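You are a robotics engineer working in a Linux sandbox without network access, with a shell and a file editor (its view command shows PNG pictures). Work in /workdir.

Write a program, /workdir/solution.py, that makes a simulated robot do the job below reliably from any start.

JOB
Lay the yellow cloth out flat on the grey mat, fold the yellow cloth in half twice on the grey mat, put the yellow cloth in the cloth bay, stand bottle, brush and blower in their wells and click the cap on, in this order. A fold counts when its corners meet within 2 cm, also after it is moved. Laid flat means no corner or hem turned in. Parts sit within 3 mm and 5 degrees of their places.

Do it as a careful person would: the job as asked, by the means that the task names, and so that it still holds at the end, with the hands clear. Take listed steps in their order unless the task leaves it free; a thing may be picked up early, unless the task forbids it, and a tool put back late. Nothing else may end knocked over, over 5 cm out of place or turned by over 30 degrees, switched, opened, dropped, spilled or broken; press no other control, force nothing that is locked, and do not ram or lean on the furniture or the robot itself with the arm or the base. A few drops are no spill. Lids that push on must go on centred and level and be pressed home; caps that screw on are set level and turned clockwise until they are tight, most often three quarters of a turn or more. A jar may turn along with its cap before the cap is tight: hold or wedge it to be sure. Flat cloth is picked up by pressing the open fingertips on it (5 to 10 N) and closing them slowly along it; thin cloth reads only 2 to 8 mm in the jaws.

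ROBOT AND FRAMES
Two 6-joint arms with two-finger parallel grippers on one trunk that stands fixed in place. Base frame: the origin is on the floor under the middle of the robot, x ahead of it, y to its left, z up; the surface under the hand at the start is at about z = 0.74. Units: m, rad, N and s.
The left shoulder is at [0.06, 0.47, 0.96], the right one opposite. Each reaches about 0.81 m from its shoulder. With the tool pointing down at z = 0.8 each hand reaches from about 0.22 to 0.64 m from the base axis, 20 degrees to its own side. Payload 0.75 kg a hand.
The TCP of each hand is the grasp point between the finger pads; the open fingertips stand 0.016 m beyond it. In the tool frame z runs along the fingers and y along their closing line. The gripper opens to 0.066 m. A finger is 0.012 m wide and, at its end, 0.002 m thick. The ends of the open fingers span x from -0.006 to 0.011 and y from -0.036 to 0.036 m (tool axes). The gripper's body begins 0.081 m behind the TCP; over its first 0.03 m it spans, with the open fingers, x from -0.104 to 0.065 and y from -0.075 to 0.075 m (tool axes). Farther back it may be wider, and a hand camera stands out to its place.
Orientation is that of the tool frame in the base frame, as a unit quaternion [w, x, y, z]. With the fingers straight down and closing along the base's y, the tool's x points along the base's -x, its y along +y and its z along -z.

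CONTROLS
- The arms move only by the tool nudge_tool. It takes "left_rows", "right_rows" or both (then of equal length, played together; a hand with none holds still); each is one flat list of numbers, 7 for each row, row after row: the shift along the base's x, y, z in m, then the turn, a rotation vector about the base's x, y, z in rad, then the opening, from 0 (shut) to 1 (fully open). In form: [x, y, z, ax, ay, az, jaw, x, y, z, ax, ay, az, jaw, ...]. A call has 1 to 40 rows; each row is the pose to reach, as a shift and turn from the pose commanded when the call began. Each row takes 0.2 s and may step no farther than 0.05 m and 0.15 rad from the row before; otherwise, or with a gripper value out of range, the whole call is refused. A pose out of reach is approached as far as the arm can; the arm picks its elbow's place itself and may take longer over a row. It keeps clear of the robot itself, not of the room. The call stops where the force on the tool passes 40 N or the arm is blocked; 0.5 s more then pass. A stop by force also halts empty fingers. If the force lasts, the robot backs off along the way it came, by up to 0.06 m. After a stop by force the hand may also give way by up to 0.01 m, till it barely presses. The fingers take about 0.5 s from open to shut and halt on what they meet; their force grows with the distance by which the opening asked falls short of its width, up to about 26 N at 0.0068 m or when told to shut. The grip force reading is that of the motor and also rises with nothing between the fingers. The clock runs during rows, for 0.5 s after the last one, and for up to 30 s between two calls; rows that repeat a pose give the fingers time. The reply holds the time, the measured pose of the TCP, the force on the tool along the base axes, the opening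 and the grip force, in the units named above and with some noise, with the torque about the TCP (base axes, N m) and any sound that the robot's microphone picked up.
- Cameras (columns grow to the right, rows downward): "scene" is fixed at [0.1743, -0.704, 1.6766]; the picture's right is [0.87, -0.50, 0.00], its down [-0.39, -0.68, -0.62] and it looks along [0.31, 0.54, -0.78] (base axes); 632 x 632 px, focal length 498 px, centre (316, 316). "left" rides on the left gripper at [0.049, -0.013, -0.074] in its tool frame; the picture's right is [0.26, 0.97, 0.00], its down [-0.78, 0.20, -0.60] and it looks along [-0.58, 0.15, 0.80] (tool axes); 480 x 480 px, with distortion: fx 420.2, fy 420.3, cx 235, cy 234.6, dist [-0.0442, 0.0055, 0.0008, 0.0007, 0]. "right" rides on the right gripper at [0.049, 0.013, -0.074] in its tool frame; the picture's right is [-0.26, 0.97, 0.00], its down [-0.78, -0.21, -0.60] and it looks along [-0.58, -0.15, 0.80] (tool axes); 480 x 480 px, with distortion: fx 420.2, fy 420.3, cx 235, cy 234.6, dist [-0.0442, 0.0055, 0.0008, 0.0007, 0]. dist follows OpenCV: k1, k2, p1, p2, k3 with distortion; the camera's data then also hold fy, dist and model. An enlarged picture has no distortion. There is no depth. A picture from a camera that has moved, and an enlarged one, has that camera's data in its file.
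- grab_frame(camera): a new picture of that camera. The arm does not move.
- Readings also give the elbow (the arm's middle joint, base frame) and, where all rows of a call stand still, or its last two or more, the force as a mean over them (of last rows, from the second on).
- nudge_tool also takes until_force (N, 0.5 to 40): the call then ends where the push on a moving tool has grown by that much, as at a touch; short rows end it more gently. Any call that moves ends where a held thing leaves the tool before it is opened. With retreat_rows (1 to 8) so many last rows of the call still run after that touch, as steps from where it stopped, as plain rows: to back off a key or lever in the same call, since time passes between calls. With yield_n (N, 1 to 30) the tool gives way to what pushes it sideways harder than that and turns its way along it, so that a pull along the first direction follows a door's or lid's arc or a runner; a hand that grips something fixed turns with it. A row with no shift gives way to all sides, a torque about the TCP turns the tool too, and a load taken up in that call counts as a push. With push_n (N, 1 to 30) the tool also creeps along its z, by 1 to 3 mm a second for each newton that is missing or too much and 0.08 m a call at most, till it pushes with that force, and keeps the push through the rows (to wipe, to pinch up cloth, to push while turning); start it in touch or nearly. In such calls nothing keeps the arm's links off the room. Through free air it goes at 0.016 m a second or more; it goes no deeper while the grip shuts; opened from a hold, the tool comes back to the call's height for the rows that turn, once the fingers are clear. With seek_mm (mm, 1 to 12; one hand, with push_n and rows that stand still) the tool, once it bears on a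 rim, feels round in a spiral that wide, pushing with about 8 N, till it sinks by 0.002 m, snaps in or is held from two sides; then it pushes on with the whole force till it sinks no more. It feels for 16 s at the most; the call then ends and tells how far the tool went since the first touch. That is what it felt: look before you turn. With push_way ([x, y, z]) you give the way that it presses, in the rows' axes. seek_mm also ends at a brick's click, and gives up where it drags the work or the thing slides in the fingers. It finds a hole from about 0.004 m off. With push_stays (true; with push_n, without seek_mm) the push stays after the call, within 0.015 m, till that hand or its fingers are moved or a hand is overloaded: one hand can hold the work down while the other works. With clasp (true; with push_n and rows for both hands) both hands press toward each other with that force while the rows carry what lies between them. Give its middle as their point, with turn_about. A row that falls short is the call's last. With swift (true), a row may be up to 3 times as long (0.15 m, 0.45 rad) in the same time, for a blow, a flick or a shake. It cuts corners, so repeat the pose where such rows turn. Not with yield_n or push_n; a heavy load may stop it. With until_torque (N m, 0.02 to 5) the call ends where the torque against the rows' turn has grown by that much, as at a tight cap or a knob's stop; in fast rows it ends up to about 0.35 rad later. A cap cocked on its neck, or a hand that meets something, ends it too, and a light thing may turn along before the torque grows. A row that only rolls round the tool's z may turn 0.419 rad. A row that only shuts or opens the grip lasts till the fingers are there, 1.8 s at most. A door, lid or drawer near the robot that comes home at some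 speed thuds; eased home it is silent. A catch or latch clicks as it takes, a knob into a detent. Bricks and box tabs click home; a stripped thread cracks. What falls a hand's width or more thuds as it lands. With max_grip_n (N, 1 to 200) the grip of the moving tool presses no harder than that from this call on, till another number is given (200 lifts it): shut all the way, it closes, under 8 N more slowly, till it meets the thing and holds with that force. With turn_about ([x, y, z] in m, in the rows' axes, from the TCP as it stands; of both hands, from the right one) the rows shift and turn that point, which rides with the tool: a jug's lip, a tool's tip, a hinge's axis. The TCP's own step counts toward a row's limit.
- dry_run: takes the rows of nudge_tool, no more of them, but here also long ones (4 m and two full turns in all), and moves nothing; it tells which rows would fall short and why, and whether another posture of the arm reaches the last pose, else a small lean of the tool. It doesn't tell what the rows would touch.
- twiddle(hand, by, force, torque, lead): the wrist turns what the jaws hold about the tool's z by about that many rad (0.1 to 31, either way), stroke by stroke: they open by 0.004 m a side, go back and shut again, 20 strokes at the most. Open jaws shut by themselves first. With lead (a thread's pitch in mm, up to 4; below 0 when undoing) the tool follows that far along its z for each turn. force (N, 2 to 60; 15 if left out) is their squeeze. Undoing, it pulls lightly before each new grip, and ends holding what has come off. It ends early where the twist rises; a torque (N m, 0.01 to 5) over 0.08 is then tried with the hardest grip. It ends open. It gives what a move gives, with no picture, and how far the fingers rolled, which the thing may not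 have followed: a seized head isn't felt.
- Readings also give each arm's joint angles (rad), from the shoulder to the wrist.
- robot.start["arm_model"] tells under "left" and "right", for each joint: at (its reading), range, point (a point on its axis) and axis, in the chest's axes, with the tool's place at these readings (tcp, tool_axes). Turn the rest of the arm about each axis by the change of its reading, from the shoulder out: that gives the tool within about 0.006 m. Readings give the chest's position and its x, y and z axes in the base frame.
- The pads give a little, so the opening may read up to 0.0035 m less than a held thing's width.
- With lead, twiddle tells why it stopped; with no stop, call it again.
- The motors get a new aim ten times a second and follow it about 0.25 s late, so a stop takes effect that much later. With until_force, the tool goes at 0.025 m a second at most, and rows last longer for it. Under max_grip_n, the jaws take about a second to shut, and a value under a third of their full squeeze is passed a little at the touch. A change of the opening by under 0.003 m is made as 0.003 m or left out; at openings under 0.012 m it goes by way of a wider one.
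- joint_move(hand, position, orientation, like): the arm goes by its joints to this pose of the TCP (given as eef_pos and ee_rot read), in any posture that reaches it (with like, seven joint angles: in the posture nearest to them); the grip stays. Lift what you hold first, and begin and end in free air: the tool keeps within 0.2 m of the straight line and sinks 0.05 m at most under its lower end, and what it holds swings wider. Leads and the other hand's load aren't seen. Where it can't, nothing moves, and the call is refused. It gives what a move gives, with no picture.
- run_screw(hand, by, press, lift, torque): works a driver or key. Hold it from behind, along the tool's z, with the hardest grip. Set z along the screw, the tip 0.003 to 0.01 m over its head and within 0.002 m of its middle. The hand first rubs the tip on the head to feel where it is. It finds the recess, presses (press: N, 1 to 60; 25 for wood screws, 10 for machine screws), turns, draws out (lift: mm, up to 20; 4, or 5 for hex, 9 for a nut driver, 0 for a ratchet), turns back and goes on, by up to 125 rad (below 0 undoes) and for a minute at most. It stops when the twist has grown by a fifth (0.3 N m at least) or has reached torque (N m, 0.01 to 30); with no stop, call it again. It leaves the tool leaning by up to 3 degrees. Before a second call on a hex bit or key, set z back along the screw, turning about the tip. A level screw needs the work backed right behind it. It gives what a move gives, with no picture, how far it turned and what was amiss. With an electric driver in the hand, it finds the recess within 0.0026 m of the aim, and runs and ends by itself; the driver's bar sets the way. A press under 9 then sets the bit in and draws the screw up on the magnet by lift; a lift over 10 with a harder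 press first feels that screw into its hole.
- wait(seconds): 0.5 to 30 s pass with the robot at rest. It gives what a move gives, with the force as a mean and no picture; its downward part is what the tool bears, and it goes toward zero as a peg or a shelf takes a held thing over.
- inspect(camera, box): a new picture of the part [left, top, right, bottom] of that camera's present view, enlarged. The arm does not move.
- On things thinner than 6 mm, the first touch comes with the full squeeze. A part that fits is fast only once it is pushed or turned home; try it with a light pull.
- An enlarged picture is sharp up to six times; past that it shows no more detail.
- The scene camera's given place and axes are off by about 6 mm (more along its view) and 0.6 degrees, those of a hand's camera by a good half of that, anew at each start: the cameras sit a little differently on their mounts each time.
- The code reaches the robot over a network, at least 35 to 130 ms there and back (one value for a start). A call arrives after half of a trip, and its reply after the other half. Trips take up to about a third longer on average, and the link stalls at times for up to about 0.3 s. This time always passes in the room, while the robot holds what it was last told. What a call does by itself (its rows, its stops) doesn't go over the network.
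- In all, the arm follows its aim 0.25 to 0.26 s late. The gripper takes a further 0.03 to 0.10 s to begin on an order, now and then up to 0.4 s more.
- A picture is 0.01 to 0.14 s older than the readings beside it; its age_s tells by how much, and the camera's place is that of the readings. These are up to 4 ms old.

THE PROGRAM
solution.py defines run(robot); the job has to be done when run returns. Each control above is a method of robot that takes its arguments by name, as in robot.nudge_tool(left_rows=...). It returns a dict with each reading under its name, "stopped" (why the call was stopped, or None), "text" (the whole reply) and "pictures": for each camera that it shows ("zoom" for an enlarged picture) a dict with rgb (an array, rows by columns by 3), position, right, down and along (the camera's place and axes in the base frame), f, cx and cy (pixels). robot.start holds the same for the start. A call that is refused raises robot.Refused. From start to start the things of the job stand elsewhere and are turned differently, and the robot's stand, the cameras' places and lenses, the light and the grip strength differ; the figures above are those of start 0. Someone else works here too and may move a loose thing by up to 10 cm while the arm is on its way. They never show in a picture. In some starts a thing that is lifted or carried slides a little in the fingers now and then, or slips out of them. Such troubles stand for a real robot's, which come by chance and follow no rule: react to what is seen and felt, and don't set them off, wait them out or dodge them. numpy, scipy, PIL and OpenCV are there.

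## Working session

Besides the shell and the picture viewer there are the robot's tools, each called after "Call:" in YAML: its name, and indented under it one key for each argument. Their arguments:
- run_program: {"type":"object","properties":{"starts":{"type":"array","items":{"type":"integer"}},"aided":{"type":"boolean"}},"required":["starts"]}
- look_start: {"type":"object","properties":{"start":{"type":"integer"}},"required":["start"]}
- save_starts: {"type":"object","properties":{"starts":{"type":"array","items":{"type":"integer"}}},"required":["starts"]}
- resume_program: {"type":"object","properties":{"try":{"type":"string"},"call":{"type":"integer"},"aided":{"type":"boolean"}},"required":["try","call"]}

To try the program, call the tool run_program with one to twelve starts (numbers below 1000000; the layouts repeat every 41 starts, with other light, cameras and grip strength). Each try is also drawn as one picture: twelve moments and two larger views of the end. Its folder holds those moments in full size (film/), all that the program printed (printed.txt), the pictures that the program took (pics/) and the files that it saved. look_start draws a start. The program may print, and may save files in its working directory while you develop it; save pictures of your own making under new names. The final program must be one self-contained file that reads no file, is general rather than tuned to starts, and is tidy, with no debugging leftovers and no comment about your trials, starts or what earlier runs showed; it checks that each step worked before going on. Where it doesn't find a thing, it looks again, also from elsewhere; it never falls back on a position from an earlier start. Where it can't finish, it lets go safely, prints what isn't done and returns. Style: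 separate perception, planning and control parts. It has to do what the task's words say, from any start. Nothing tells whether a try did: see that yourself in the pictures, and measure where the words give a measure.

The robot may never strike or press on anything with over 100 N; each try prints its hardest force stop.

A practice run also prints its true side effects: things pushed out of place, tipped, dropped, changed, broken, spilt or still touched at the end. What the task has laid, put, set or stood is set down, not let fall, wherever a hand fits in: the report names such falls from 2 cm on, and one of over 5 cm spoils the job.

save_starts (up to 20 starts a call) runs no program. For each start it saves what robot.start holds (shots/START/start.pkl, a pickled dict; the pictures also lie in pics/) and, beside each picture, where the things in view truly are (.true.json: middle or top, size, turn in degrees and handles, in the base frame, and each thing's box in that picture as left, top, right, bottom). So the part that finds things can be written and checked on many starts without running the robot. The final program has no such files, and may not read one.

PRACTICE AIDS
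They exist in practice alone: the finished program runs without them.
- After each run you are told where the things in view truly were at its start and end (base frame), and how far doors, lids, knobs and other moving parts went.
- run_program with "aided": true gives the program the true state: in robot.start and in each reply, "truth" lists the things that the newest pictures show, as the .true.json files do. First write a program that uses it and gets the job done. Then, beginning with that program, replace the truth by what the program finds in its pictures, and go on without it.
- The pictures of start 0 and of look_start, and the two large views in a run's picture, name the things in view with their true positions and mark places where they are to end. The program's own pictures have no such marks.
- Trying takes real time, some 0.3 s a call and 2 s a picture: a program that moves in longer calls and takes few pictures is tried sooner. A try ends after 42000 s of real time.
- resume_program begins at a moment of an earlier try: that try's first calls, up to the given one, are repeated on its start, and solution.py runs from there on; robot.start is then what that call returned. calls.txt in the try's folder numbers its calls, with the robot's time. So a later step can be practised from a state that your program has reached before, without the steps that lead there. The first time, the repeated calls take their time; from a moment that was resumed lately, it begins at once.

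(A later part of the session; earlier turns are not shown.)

Call:
run_program:
  starts: [48,57,58,63,68,69,59,73,75,56,65,72]
  aided: true

```text
start 48: the program ran to its end; ended at 621 s after 456 calls; force stops 0; side effects: screen cloth is still touched; picture: runs/053_start48/film.png
truly, at the start (base frame, m): yellow cloth middle [0.58, 0.338, 0.759], its own corners [[0.463, 0.362, 0.747], [0.513, 0.298, 0.741], [0.648, 0.248, 0.742], [0.602, 0.437, 0.741]], 28% lying open; grey mat top [0.485, -0.02, 0.74], turned -90.0 degrees; cloth bay top [0.473, -0.37, 0.752], turned -90.0 degrees; screen cleaner bottle middle [0.307, -0.289, 0.799], turned -148.0 degrees; red vent brush middle [0.304, -0.39, 0.79], turned 98.0 degrees; black dust blower middle [0.328, -0.486, 0.798], turned -170.0 degrees; blue spray cap middle [0.329, -0.34, 0.762], turned -90.0 degrees; cleaning board middle [0.467, -0.37, 0.744], turned -90.0 degrees; blue cleaning case middle [0.502, -0.37, 0.762], turned -90.0 degrees
truly, at the end (base frame, m): yellow cloth middle [0.521, -0.087, 0.747], its own corners [[0.603, -0.031, 0.744], [0.59, -0.011, 0.751], [0.6, -0.029, 0.765], [0.576, -0.024, 0.743]], 25% lying open; grey mat top [0.485, -0.02, 0.74], turned -90.0 degrees; cloth bay top [0.473, -0.37, 0.752], turned -90.0 degrees; screen cleaner bottle middle [0.329, -0.413, 0.799], turned -133.0 degrees; red vent brush middle [0.278, -0.345, 0.75], turned 15.0 degrees; black dust blower middle [0.328, -0.486, 0.798], turned -170.0 degrees; blue spray cap middle [0.329, -0.34, 0.762], turned -90.0 degrees; blue cleaning case middle [0.502, -0.37, 0.762], turned -90.0 degrees; cleaning board middle [0.467, -0.37, 0.744], turned -90.0 degrees; leaflet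 middle [0.823, 0.0, 0.873], turned -98.0 degrees; white lead plug middle [0.596, -0.543, 0.752], turned 0.0 degrees; white lead middle [0.69, -0.543, 0.751]
None 02:52:18
[70] searched brush err [9.3, -37.3, -0.7] tilt 88 seen 90.1
spreading: the cloth slipped out
[525] FLAT after 455 0.97 sides [315, 312, 310, 317] skew -0.7 z [1, 5, 14, 4] at [508, -18] 398
[568] F1 far/near [13, -19, -3] [19, 4, 15] sheet [317, 158, 325, 150] 14 excess 19 420
[568] REJECTED the first fold
[621] TIME UP f2
real 4564

start 57: the program ran to its end; ended at 622 s after 398 calls; force stops 0; side effects: screen cloth is still touched; picture: runs/053_start57/film.png
truly, at the start (base frame, m): yellow cloth middle [0.41, 0.174, 0.76], its own corners [[0.318, 0.222, 0.747], [0.342, 0.174, 0.741], [0.465, 0.068, 0.743], [0.413, 0.272, 0.741]], 21% lying open; grey mat top [0.435, -0.17, 0.74], turned -90.0 degrees; cloth bay top [0.423, -0.52, 0.752], turned -90.0 degrees; screen cleaner bottle middle [0.279, -0.425, 0.799], turned -90.0 degrees; red vent brush middle [0.383, -0.38, 0.782], turned -71.0 degrees; black dust blower middle [0.276, -0.584, 0.798], turned 170.0 degrees; blue spray cap middle [0.279, -0.49, 0.762], turned -90.0 degrees; cleaning board middle [0.417, -0.52, 0.744], turned -90.0 degrees; blue cleaning case middle [0.452, -0.52, 0.762], turned -90.0 degrees; leaflet middle [0.74, -0.3, 0.873], turned -99.0 degrees
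truly, at the end (base frame, m): yellow cloth middle [0.408, 0.026, 0.749], its own corners [[0.383, 0.212, 0.741], [0.453, 0.02, 0.741], [0.361, -0.187, 0.754], [0.437, 0.051, 0.741]], 35% lying open; grey mat top [0.435, -0.17, 0.74], turned -90.0 degrees; cloth bay top [0.423, -0.52, 0.752], turned -90.0 degrees; screen cleaner bottle middle [0.316, -0.696, 0.791], turned -103.0 degrees; red vent brush middle [0.391, -0.722, 0.782], turned -85.0 degrees; black dust blower middle [0.276, -0.584, 0.798], turned 170.0 degrees; blue spray cap middle [0.279, -0.49, 0.762], turned -90.0 degrees; cleaning board middle [0.417, -0.52, 0.744], turned -90.0 degrees; blue cleaning case middle [0.452, -0.52, 0.762], turned -90.0 degrees; leaflet middle [0.74, -0.3, 0.873], turned -99.0 degrees
None 02:52:19
clearing the way: the bottle has slipped out
[65] searched bottle err [0.1, -0.0, 0.3] tilt 0 seen 0.2
[335] FLAT after 218 0.98 sides [313, 315, 313, 315] skew 0.7 z [1, 7, 10, 4] at [388, -146] 226
[378] F1 far/near [-5, -2, 5] [-4, 0, 13] sheet [314, 159, 320, 152] 10 excess 14 248
[439] f2 {'first': [-1, 6, 0], 'back': 0, 'tail': [-23, 16], 'apart': 105, 'goal': [1, 0, 0], 'share': 1}
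[454] F2 max 11 near-far [7, -3, 4] sheet [159, 159, 157, 156] 8 excess 11 294
[493] BAY max 122 [35, 107, 751] outline [-88, -92] [115, 153] excess 52 327
[504] PAT right 109 -> 112 before [[9, 1, -11], [4, 1, -3], [80, -74, 9], [83, -74, 5]] after [[3, 2, -11], [-3, -2, -8], [80, -74, 8], [83, -74, 6]]
the cloth: it did not lie well in the bay
[622] TIME UP spread
real 4493

start 58: the program ran to its end; ended at 622 s after 395 calls; force stops 0; side effects: screen cloth is still touched; picture: runs/053_start58/film.png
truly, at the start (base frame, m): yellow cloth middle [0.496, 0.171, 0.76], its own corners [[0.392, 0.208, 0.753], [0.443, 0.12, 0.741], [0.589, 0.069, 0.743], [0.462, 0.258, 0.741]], 23% lying open; grey mat top [0.485, -0.17, 0.74], turned -90.0 degrees; cloth bay top [0.473, -0.52, 0.752], turned -90.0 degrees; screen cleaner bottle middle [0.3, -0.321, 0.756], turned -180.0 degrees; red vent brush middle [0.321, -0.493, 0.79], turned 141.0 degrees; black dust blower middle [0.315, -0.619, 0.798], turned -149.0 degrees; blue spray cap middle [0.322, -0.442, 0.762], turned -9.0 degrees; blue cleaning case middle [0.502, -0.52, 0.762], turned -90.0 degrees; cleaning board middle [0.467, -0.52, 0.744], turned -90.0 degrees; white lead plug middle [0.596, -0.693, 0.752], turned 0.0 degrees; leaflet middle [0.814, -0.234, 0.873], turned -77.0 degrees
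truly, at the end (base frame, m): yellow cloth middle [0.445, -0.082, 0.745], its own corners [[0.608, -0.029, 0.741], [0.301, -0.012, 0.753], [0.291, -0.005, 0.762], [0.602, -0.015, 0.741]], 45% lying open; grey mat top [0.485, -0.17, 0.74], turned -90.0 degrees; cloth bay top [0.473, -0.52, 0.752], turned -90.0 degrees; screen cleaner bottle middle [0.361, -0.699, 0.791], turned 179.0 degrees; red vent brush middle [0.321, -0.493, 0.79], turned 141.0 degrees; black dust blower middle [0.315, -0.619, 0.798], turned -149.0 degrees; blue spray cap middle [0.322, -0.442, 0.762], turned -9.0 degrees
None 02:52:49
clearing the way: the bottle has slipped out
[73] searched bottle err [1.7, 2.0, -3.5] tilt 97 seen 91.6
clearing the way: the bottle has slipped out
spreading: the corner is no longer there
spreading: the cloth's corners are out of reach
[560] FLAT after 458 0.97 sides [309, 316, 303, 314] skew 0.3 z [9, 1, 2, 1] at [465, -147] 357
[600] F1 far/near [-7, 14, 0] [-7, 8, 0] sheet [315, 147, 320, 137] 16 excess 22 379
[600] REJECTED the first fold
[621] TIME UP f2
real 4037

start 63: the program ran to its end; ended at 623 s after 358 calls; force stops 0; side effects: screen cloth is still touched; picture: runs/053_start63/film.png
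truly, at the start (base frame, m): yellow cloth middle [0.448, 0.125, 0.761], its own corners [[0.377, 0.207, 0.746], [0.378, 0.127, 0.741], [0.451, -0.001, 0.742], [0.471, 0.217, 0.741]], 21% lying open; cloth bay top [0.473, -0.52, 0.752], turned -90.0 degrees; screen cleaner bottle middle [0.323, -0.393, 0.799], turned 81.0 degrees; red vent brush middle [0.337, -0.538, 0.79], turned -139.0 degrees; black dust blower middle [0.307, -0.469, 0.798], turned 10.0 degrees; blue spray cap middle [0.379, -0.373, 0.752], turned 179.0 degrees; cleaning board middle [0.467, -0.52, 0.744], turned -90.0 degrees; blue cleaning case middle [0.502, -0.52, 0.762], turned -90.0 degrees; leaflet middle [0.771, -0.091, 0.873], turned -110.0 degrees
truly, at the end (base frame, m): yellow cloth middle [0.45, -0.013, 0.752], its own corners [[0.44, 0.188, 0.743], [0.486, -0.038, 0.741], [0.429, -0.228, 0.753], [0.434, 0.015, 0.762]], 34% lying open; grey mat top [0.485, -0.17, 0.74], turned -90.0 degrees; cloth bay top [0.473, -0.52, 0.752], turned -90.0 degrees; screen cleaner bottle middle [0.33, -0.625, 0.799], turned 66.0 degrees; red vent brush middle [0.337, -0.538, 0.79], turned -139.0 degrees; black dust blower middle [0.309, -0.718, 0.79], turned -4.0 degrees; blue spray cap middle [0.393, -0.697, 0.754], turned -75.0 degrees; cleaning board middle [0.467, -0.52, 0.744], turned -90.0 degrees; blue cleaning case middle [0.502, -0.52, 0.762], turned -90.0 degrees; leaflet middle [0.771, -0.091, 0.873], turned -110.0 degrees
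truly, parts that move: top spares cabinet drawer slides from 0 (shut) to 315 (open) mm: 0 at the start, 0 to 0 on the way, 0 at the end
None 02:52:53
spreading: the corner is no longer there
[308] FLAT after 172 0.97 sides [306, 314, 307, 309] skew -1.1 z [1, 10, 6, 8] at [448, -139] 178
[352] F1 far/near [19, -24, -4] [19, -8, 11] sheet [334, 170, 319, 143] 11 excess 22 200
[352] REJECTED the first fold
[410] f2 {'first': [-1, -2, 0], 'back': 0, 'tail': [-24, 21], 'apart': 97, 'goal': [4, 1, 0], 'share': 1}
[425] F2 max 39 near-far [-4, -4, 3] sheet [170, 180, 164, 158] 17 excess 27 246
[425] REJECTED the second fold
the cloth: the cloth's edge is out of reach
[432] F2 max 39 near-far [-4, -4, 3] sheet [167, 167, 165, 156] 12 excess 17 254
the cloth: the cloth's edge is out of reach
[439] F2 max 39 near-far [-4, -4, 3] sheet [171, 183, 166, 154] 21 excess 30 262
[439] REJECTED the second fold
the cloth: the cloth's edge is out of reach
[445] F2 max 39 near-far [-4, -4, 3] sheet [169, 176, 165, 155] 18 excess 25 270
[445] REJECTED the second fold
the cloth: the cloth's edge is out of reach
spreading: no second corner is in reach
spreading: no second corner is in reach
[623] TIME UP spread
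real 4627

start 68: the program ran to its end; ended at 621 s after 369 calls; force stops 0; side effects: none; picture: runs/053_start68/film.png
truly, at the start (base frame, m): yellow cloth middle [0.416, 0.137, 0.76], its own corners [[0.313, 0.194, 0.754], [0.356, 0.112, 0.741], [0.493, 0.058, 0.741], [0.436, 0.239, 0.741]], 22% lying open; cloth bay top [0.423, -0.52, 0.752], turned -90.0 degrees; screen cleaner bottle middle [0.283, -0.326, 0.756], turned 179.0 degrees; red vent brush middle [0.292, -0.466, 0.79], turned -139.0 degrees; black dust blower middle [0.279, -0.615, 0.798], turned -90.0 degrees; blue spray cap middle [0.366, -0.366, 0.752], turned 175.0 degrees; cleaning board middle [0.417, -0.52, 0.744], turned -90.0 degrees; blue cleaning case middle [0.452, -0.52, 0.762], turned -90.0 degrees; leaflet middle [0.712, -0.269, 0.873], turned -88.0 degrees; white lead plug middle [0.546, -0.693, 0.752], turned 0.0 degrees
truly, at the end (base frame, m): yellow cloth middle [0.496, -0.087, 0.746], its own corners [[0.578, -0.019, 0.741], [0.567, -0.016, 0.748], [0.569, -0.032, 0.746], [0.566, -0.019, 0.752]], 26% lying open; grey mat top [0.435, -0.17, 0.74], turned -90.0 degrees; cloth bay top [0.423, -0.52, 0.752], turned -90.0 degrees; screen cleaner bottle middle [0.313, -0.697, 0.791], turned -159.0 degrees; red vent brush middle [0.292, -0.466, 0.79], turned -139.0 degrees; black dust blower middle [0.279, -0.615, 0.798], turned -90.0 degrees; blue spray cap middle [0.389, -0.721, 0.754], turned 49.0 degrees; leaflet middle [0.712, -0.269, 0.873], turned -88.0 degrees; blue cleaning case middle [0.452, -0.52, 0.762], turned -90.0 degrees; cleaning board middle [0.417, -0.52, 0.744], turned -90.0 degrees
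None 02:52:17
clearing the way: the cap is no longer there
[487] FLAT after 346 0.98 sides [314, 317, 312, 310] skew 0.7 z [7, 6, 5, 10] at [422, -141] 296
[539] F1 far/near [-12, 1, 9] [-14, -22, -1] sheet [321, 161, 325, 151] 11 excess 16 318
[599] f2 {'first': [1, 8, 0], 'back': 0, 'tail': [-26, 15], 'apart': 108, 'goal': [3, 7, 0], 'share': 1}
[614] F2 max 17 near-far [-4, -8, 5] sheet [167, 166, 168, 156] 19 excess 27 363
[614] REJECTED the second fold
[621] TIME UP st
real 4063

start 69: the program ran to its end; ended at 621 s after 397 calls; force stops 0; side effects: none; picture: runs/053_start69/film.png
truly, at the start (base frame, m): yellow cloth middle [0.524, 0.204, 0.76], its own corners [[0.423, 0.261, 0.751], [0.447, 0.187, 0.741], [0.6, 0.089, 0.741], [0.554, 0.315, 0.741]], 26% lying open; grey mat top [0.435, -0.07, 0.74], turned -90.0 degrees; cloth bay top [0.423, -0.42, 0.752], turned -90.0 degrees; screen cleaner bottle middle [0.287, -0.295, 0.799], turned 27.0 degrees; red vent brush middle [0.279, -0.448, 0.79], turned -90.0 degrees; black dust blower middle [0.279, -0.515, 0.798], turned -90.0 degrees; blue spray cap middle [0.225, -0.373, 0.752], turned 81.0 degrees; cleaning board middle [0.417, -0.42, 0.744], turned -90.0 degrees; blue cleaning case middle [0.452, -0.42, 0.762], turned -90.0 degrees; leaflet middle [0.748, 0.051, 0.873], turned -83.0 degrees
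truly, at the end (base frame, m): yellow cloth middle [0.461, -0.065, 0.742], its own corners [[0.309, -0.226, 0.741], [0.612, -0.208, 0.745], [0.616, 0.097, 0.745], [0.341, 0.055, 0.748]], 95% lying open; grey mat top [0.435, -0.07, 0.74], turned -90.0 degrees; cloth bay top [0.423, -0.42, 0.752], turned -90.0 degrees; screen cleaner bottle middle [0.313, -0.595, 0.791], turned -16.0 degrees; red vent brush middle [0.279, -0.448, 0.79], turned -90.0 degrees; black dust blower middle [0.279, -0.515, 0.798], turned -90.0 degrees; blue spray cap middle [0.225, -0.373, 0.752], turned 81.0 degrees; cleaning board middle [0.417, -0.42, 0.744], turned -90.0 degrees; blue cleaning case middle [0.452, -0.42, 0.762], turned -90.0 degrees
None 02:52:18
[621] TIME UP spread
real 4529

start 59: the program ran to its end; ended at 575 s after 389 calls; force stops 0; side effects: none; picture: runs/053_start59/film.png
truly, at the start (base frame, m): yellow cloth middle [0.57, 0.221, 0.758], its own corners [[0.458, 0.223, 0.744], [0.518, 0.15, 0.741], [0.681, 0.195, 0.743], [0.528, 0.317, 0.741]], 22% lying open; grey mat top [0.485, -0.12, 0.74], turned -90.0 degrees; cloth bay top [0.473, -0.47, 0.752], turned -90.0 degrees; screen cleaner bottle middle [0.306, -0.429, 0.799], turned -76.0 degrees; red vent brush middle [0.299, -0.486, 0.79], turned -75.0 degrees; black dust blower middle [0.307, -0.585, 0.798], turned -126.0 degrees; blue spray cap middle [0.405, -0.324, 0.752], turned -177.0 degrees; cleaning board middle [0.467, -0.47, 0.744], turned -90.0 degrees; blue cleaning case middle [0.502, -0.47, 0.762], turned -90.0 degrees
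truly, at the end (base frame, m): yellow cloth middle [0.464, -0.476, 0.759], its own corners [[0.55, -0.427, 0.753], [0.536, -0.396, 0.755], [0.548, -0.415, 0.757], [0.541, -0.398, 0.755]], 25% lying open; grey mat top [0.485, -0.12, 0.74], turned -90.0 degrees; cloth bay top [0.473, -0.47, 0.752], turned -90.0 degrees; screen cleaner bottle middle [0.601, -0.408, 0.803], turned -91.0 degrees; red vent brush middle [0.601, -0.465, 0.794], turned -120.0 degrees; black dust blower middle [0.6, -0.527, 0.802], turned -142.0 degrees; blue spray cap middle [0.601, -0.408, 0.844], turned 163.0 degrees; cleaning board middle [0.467, -0.47, 0.744], turned -90.0 degrees; blue cleaning case middle [0.502, -0.47, 0.762], turned -90.0 degrees
None 02:52:52
[270] FLAT after 192 0.99 sides [315, 317, 313, 313] skew 0.9 z [1, 7, 1, 5] at [465, -85] 167
[314] F1 far/near [9, -28, 7] [8, 2, 4] sheet [326, 162, 320, 144] 11 excess 16 189
[374] f2 {'first': [-1, 4, 0], 'back': 0, 'tail': [-25, 14], 'apart': 104, 'goal': [6, 0, 0], 'share': 1}
[389] F2 max 41 near-far [-5, 15, 3] sheet [169, 148, 159, 160] 19 excess 26 236
[389] REJECTED the second fold
[424] BAY max 35 [71, 60, 755] outline [-86, -84] [82, 76] excess 11 266
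[434] PAT right 35 -> 34 before [[-6, 15, 2], [9, -16, 1], [7, -3, 4], [-1, 11, 6]] after [[-8, 15, 3], [8, -15, 1], [6, -3, 5], [-3, 12, 3]]
[463] sits bottle True true [-0.8, 0.1, -0.2] 0
[493] sits brush True true [0.3, 0.3, 0.0] 0
[524] sits blower True true [-0.4, 0.5, 0.0] 0
[572] sits cap True true [-0.1, -0.3, -1.2] 0
[572] DONE []
real 3797

start 73: the program ran to its end; ended at 621 s after 424 calls; force stops 1, the hardest at 40 N; side effects: none; picture: runs/053_start73/film.png
truly, at the start (base frame, m): yellow cloth middle [0.403, 0.205, 0.76], its own corners [[0.311, 0.257, 0.746], [0.338, 0.198, 0.741], [0.455, 0.089, 0.741], [0.422, 0.315, 0.741]], 22% lying open; grey mat top [0.435, -0.07, 0.74], turned -90.0 degrees; cloth bay top [0.423, -0.42, 0.752], turned -90.0 degrees; screen cleaner bottle middle [0.279, -0.325, 0.799], turned -90.0 degrees; red vent brush middle [0.279, -0.448, 0.79], turned -90.0 degrees; black dust blower middle [0.279, -0.515, 0.798], turned -90.0 degrees; blue spray cap middle [0.248, -0.373, 0.762], turned 36.0 degrees; cleaning board middle [0.417, -0.42, 0.744], turned -90.0 degrees; blue cleaning case middle [0.452, -0.42, 0.762], turned -90.0 degrees
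truly, at the end (base frame, m): yellow cloth middle [0.426, -0.437, 0.761], its own corners [[0.497, -0.362, 0.76], [0.502, -0.365, 0.762], [0.506, -0.377, 0.767], [0.51, -0.382, 0.759]], 24% lying open; grey mat top [0.435, -0.07, 0.74], turned -90.0 degrees; cloth bay top [0.423, -0.42, 0.752], turned -90.0 degrees; screen cleaner bottle middle [0.552, -0.357, 0.803], turned -135.0 degrees; red vent brush middle [0.55, -0.415, 0.794], turned -90.0 degrees; black dust blower middle [0.55, -0.477, 0.802], turned -119.0 degrees; blue spray cap middle [0.552, -0.357, 0.845], turned 15.0 degrees; blue cleaning case middle [0.452, -0.42, 0.762], turned -90.0 degrees; cleaning board middle [0.417, -0.42, 0.744], turned -90.0 degrees; white lead plug middle [0.546, -0.593, 0.752], turned 0.0 degrees; white lead middle [0.64, -0.593, 0.751]; leaflet middle [0.782, -0.168, 0.873], turned -72.0 degrees; white lead plug middle [0.734, -0.593, 0.752], turned 179.0 degrees; grey lead plug middle [0.534, -0.653, 0.752], turned -2.0 degrees; lead board middle [0.64, -0.648, 0.744], turned -90.0 degrees; grey lead middle [0.64, -0.653, 0.751]
None 02:52:48
[270] FLAT after 202 0.97 sides [310, 312, 305, 310] skew 0.1 z [1, 5, 16, 9] at [420, -54] 172
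[317] F1 far/near [-4, 9, -2] [-3, -15, 16] sheet [318, 164, 320, 137] 4 excess 16 194
[374] f2 {'first': [-2, 2, 0], 'back': 0, 'tail': [-22, 20], 'apart': 87, 'goal': [0, -1, 0], 'share': 1}
[389] F2 max 21 near-far [6, -12, -1] sheet [159, 166, 155, 156] 10 excess 13 238
[452] BAY max 24 [80, 50, 762] outline [-74, -101] [90, 63] excess 20 288
[463] PAT right 24 -> 24 before [[4, 0, 8], [-1, 2, 6], [10, -13, 2], [13, -17, 1]] after [[3, -1, 10], [-3, 1, 8], [8, -13, 15], [12, -18, 7]]
[517] sits bottle True true [-0.4, 1.5, -0.2] 0
[550] sits brush True true [-1.3, 1.5, 0.0] 0
[583] sits blower True true [-1.6, 1.4, 0.0] 0
[621] TIME UP parts
real 4120

start 75: the program ran to its end; ended at 621 s after 421 calls; force stops 1, the hardest at 40 N; side effects: none; picture: runs/053_start75/film.png
truly, at the start (base frame, m): yellow cloth middle [0.422, 0.301, 0.76], its own corners [[0.342, 0.373, 0.753], [0.357, 0.313, 0.741], [0.445, 0.198, 0.741], [0.435, 0.4, 0.756]], 21% lying open; grey mat top [0.435, -0.07, 0.74], turned -90.0 degrees; cloth bay top [0.423, -0.42, 0.752], turned -90.0 degrees; screen cleaner bottle middle [0.267, -0.4, 0.799], turned -59.0 degrees; red vent brush middle [0.279, -0.448, 0.79], turned -90.0 degrees; black dust blower middle [0.279, -0.515, 0.798], turned -90.0 degrees; blue spray cap middle [0.354, -0.573, 0.752], turned 0.0 degrees; cleaning board middle [0.417, -0.42, 0.744], turned -90.0 degrees; blue cleaning case middle [0.452, -0.42, 0.762], turned -90.0 degrees
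truly, at the end (base frame, m): yellow cloth middle [0.421, -0.421, 0.761], its own corners [[0.493, -0.355, 0.754], [0.469, -0.324, 0.778], [0.501, -0.36, 0.763], [0.508, -0.381, 0.762]], 27% lying open; grey mat top [0.435, -0.07, 0.74], turned -90.0 degrees; cloth bay top [0.423, -0.42, 0.752], turned -90.0 degrees; screen cleaner bottle middle [0.267, -0.4, 0.799], turned -59.0 degrees; red vent brush middle [0.279, -0.448, 0.79], turned -90.0 degrees; black dust blower middle [0.279, -0.515, 0.798], turned -90.0 degrees; blue spray cap middle [0.354, -0.573, 0.752], turned 0.0 degrees; blue cleaning case middle [0.452, -0.42, 0.762], turned -90.0 degrees; cleaning board middle [0.417, -0.42, 0.744], turned -90.0 degrees; white lead plug middle [0.546, -0.593, 0.752], turned 0.0 degrees; white lead middle [0.64, -0.593, 0.751]; grey lead plug middle [0.534, -0.653, 0.752], turned -2.0 degrees; lead board middle [0.64, -0.648, 0.744], turned -90.0 degrees; grey lead middle [0.64, -0.653, 0.751]; white lead plug middle [0.734, -0.593, 0.752], turned 179.0 degrees; blue lead plug middle [0.504, -0.708, 0.752], turned -4.0 degrees
None 02:52:18
[459] FLAT after 426 0.99 sides [312, 317, 311, 314] skew -0.2 z [1, 1, 1, 7] at [460, -61] 310
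[496] F1 far/near [2, -5, -2] [1, -14, 5] sheet [317, 160, 318, 143] 6 excess 10 332
[564] f2 {'first': [-1, -2, 0], 'back': 24, 'tail': [-24, 22], 'apart': 92, 'goal': [2, -1, 0], 'share': 1}
[579] F2 max 29 near-far [9, -22, 11] sheet [157, 160, 167, 156] 15 excess 21 386
[579] REJECTED the second fold
[615] BAY max 71 [70, 65, 764] outline [-83, -97] [86, 99] excess 42 417
[621] TIME UP st
real 4682

start 56: the program ran to its end; ended at 621 s after 459 calls; force stops 0; side effects: screen cloth is still touched; picture: runs/053_start56/film.png
truly, at the start (base frame, m): yellow cloth middle [0.459, 0.2, 0.763], its own corners [[0.373, 0.247, 0.742], [0.411, 0.175, 0.741], [0.524, 0.122, 0.752], [0.452, 0.313, 0.741]], 20% lying open; grey mat top [0.485, -0.12, 0.74], turned -90.0 degrees; cloth bay top [0.473, -0.47, 0.752], turned -90.0 degrees; screen cleaner bottle middle [0.308, -0.585, 0.799], turned 115.0 degrees; red vent brush middle [0.463, -0.297, 0.75], turned 164.0 degrees; black dust blower middle [0.327, -0.503, 0.798], turned -37.0 degrees; blue spray cap middle [0.365, -0.625, 0.752], turned 176.0 degrees; cleaning board middle [0.467, -0.47, 0.744], turned -90.0 degrees; blue cleaning case middle [0.502, -0.47, 0.762], turned -90.0 degrees; leaflet middle [0.745, -0.088, 0.873], turned -84.0 degrees
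truly, at the end (base frame, m): yellow cloth middle [0.465, -0.092, 0.741], its own corners [[0.625, -0.247, 0.743], [0.309, -0.253, 0.741], [0.307, 0.064, 0.743], [0.614, 0.056, 0.749]], 100% lying open; grey mat top [0.485, -0.12, 0.74], turned -90.0 degrees; cloth bay top [0.473, -0.47, 0.752], turned -90.0 degrees; screen cleaner bottle middle [0.308, -0.585, 0.799], turned 115.0 degrees; red vent brush middle [0.33, -0.424, 0.79], turned -19.0 degrees; black dust blower middle [0.327, -0.503, 0.798], turned -37.0 degrees; blue spray cap middle [0.365, -0.625, 0.752], turned 176.0 degrees; leaflet middle [0.745, -0.088, 0.873], turned -84.0 degrees; cleaning board middle [0.467, -0.47, 0.744], turned -90.0 degrees; blue cleaning case middle [0.502, -0.47, 0.762], turned -90.0 degrees
None 02:52:52
[620] TIME UP spread
real 4447

start 65: the program ran to its end; ended at 612 s after 459 calls; force stops 0; side effects: none; picture: runs/053_start65/film.png
truly, at the start (base frame, m): yellow cloth middle [0.468, 0.249, 0.759], its own corners [[0.349, 0.257, 0.747], [0.408, 0.193, 0.746], [0.59, 0.211, 0.745], [0.441, 0.353, 0.741]], 22% lying open; grey mat top [0.485, -0.07, 0.74], turned -90.0 degrees; cloth bay top [0.473, -0.42, 0.752], turned -90.0 degrees; screen cleaner bottle middle [0.3, -0.445, 0.799], turned 164.0 degrees; red vent brush middle [0.346, -0.46, 0.79], turned 88.0 degrees; black dust blower middle [0.326, -0.544, 0.798], turned 5.0 degrees; blue spray cap middle [0.339, -0.339, 0.762], turned 138.0 degrees; cleaning board middle [0.467, -0.42, 0.744], turned -90.0 degrees; blue cleaning case middle [0.502, -0.42, 0.762], turned -90.0 degrees
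truly, at the end (base frame, m): yellow cloth middle [0.482, -0.437, 0.758], its own corners [[0.547, -0.359, 0.758], [0.552, -0.359, 0.755], [0.57, -0.371, 0.754], [0.56, -0.384, 0.755]], 26% lying open; grey mat top [0.485, -0.07, 0.74], turned -90.0 degrees; cloth bay top [0.474, -0.421, 0.752], turned -90.0 degrees; screen cleaner bottle middle [0.601, -0.358, 0.803], turned 163.0 degrees; red vent brush middle [0.602, -0.415, 0.794], turned 131.0 degrees; black dust blower middle [0.601, -0.477, 0.802], turned -29.0 degrees; blue spray cap middle [0.601, -0.358, 0.844], turned 123.0 degrees; cleaning board middle [0.467, -0.42, 0.744], turned -90.0 degrees; blue cleaning case middle [0.503, -0.42, 0.762], turned -90.0 degrees; white lead plug middle [0.596, -0.593, 0.752], turned 0.0 degrees
None 02:52:53
[223] FLAT after 191 0.99 sides [314, 316, 311, 316] skew 0.1 z [1, 5, 9, 5] at [481, -58] 155
[263] F1 far/near [-6, 4, 4] [-4, -14, 10] sheet [320, 158, 315, 148] 9 excess 13 177
[322] f2 {'first': [-1, -2, 0], 'back': 24, 'tail': [-19, 24], 'apart': 91, 'goal': [1, 2, 0], 'share': 1}
[337] F2 max 28 near-far [12, -17, 1] sheet [171, 181, 152, 150] 14 excess 28 225
[337] REJECTED the second fold
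[348] PAT left 28 -> 27 before [[10, -12, 1], [2, -10, 7], [19, -20, 8], [13, -35, 2]] after [[4, -1, 1], [-4, 1, 7], [16, -8, 3], [8, -23, 4]]
[408] BAY max 29 [80, 53, 756] outline [-74, -100] [93, 65] excess 15 283
[419] PAT right 29 -> 29 before [[3, 0, 1], [-2, 0, 2], [22, -12, 4], [12, -25, 1]] after [[3, 0, 3], [-3, 0, 6], [21, -12, 2], [11, -25, 3]]
[470] sits bottle True true [-0.8, -0.2, -0.2] 0
[509] sits brush True true [0.6, 0.3, 0.0] 0
[548] sits blower True true [-0.8, 1.0, 0.0] 0
[610] sits cap True true [-0.6, 0.2, -1.2] 0
[610] DONE []
real 4100

start 72: the program ran to its end; ended at 622 s after 421 calls; force stops 0; side effects: none; picture: runs/053_start72/film.png
truly, at the start (base frame, m): yellow cloth middle [0.53, 0.106, 0.759], its own corners [[0.414, 0.142, 0.749], [0.47, 0.065, 0.741], [0.617, 0.018, 0.744], [0.533, 0.207, 0.744]], 22% lying open; cloth bay top [0.473, -0.52, 0.752], turned -90.0 degrees; screen cleaner bottle middle [0.308, -0.429, 0.799], turned -64.0 degrees; red vent brush middle [0.333, -0.691, 0.75], turned -29.0 degrees; black dust blower middle [0.314, -0.6, 0.798], turned -56.0 degrees; blue spray cap middle [0.324, -0.526, 0.762], turned -151.0 degrees; cleaning board middle [0.467, -0.52, 0.744], turned -90.0 degrees; blue cleaning case middle [0.502, -0.52, 0.762], turned -90.0 degrees; leaflet middle [0.759, -0.146, 0.873], turned -82.0 degrees
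truly, at the end (base frame, m): yellow cloth middle [0.478, -0.527, 0.761], its own corners [[0.561, -0.461, 0.753], [0.509, -0.448, 0.753], [0.554, -0.456, 0.758], [0.559, -0.458, 0.756]], 24% lying open; grey mat top [0.485, -0.17, 0.74], turned -90.0 degrees; cloth bay top [0.473, -0.52, 0.752], turned -90.0 degrees; screen cleaner bottle middle [0.602, -0.457, 0.803], turned -65.0 degrees; red vent brush middle [0.6, -0.516, 0.794], turned -53.0 degrees; black dust blower middle [0.602, -0.577, 0.802], turned -71.0 degrees; blue spray cap middle [0.324, -0.526, 0.762], turned -151.0 degrees; blue cleaning case middle [0.502, -0.52, 0.762], turned -90.0 degrees; cleaning board middle [0.467, -0.52, 0.744], turned -90.0 degrees; white lead plug middle [0.596, -0.693, 0.752], turned 0.0 degrees; grey lead plug middle [0.583, -0.753, 0.752], turned -2.0 degrees; white lead middle [0.69, -0.693, 0.751]; lead board middle [0.69, -0.748, 0.744], turned -90.0 degrees; grey lead middle [0.69, -0.753, 0.751]; blue lead plug middle [0.553, -0.808, 0.752], turned -4.0 degrees; white lead plug middle [0.784, -0.693, 0.752], turned 179.0 degrees
None 02:52:16
spreading: the corner is no longer there
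[309] FLAT after 244 0.99 sides [317, 314, 312, 314] skew 0.1 z [1, 5, 9, 6] at [461, -137] 210
[350] F1 far/near [2, -5, 0] [8, 9, 12] sheet [317, 160, 323, 149] 7 excess 11 232
[414] f2 {'first': [-1, 5, 0], 'back': 24, 'tail': [-23, 18], 'apart': 99, 'goal': [0, 0, 0], 'share': 1}
[429] F2 max 16 near-far [-7, -2, 9] sheet [163, 160, 160, 157] 13 excess 18 280
[429] REJECTED the second fold
[467] BAY max 53 [72, 64, 756] outline [-73, -92] [85, 70] excess 14 310
[480] PAT right 55 -> 54 before [[-26, 6, 1], [27, -6, 1], [19, -1, 4], [25, -3, 3]] after [[-26, 6, 1], [26, -6, 1], [19, -1, 6], [24, -3, 4]]
[512] sits bottle True true [1.2, 1.0, -0.2] 0
[581] sits brush True true [-0.9, 0.3, 0.0] 0
[622] sits blower True true [1.1, 0.9, 0.0] 0
[622] TIME UP parts
real 3915
```

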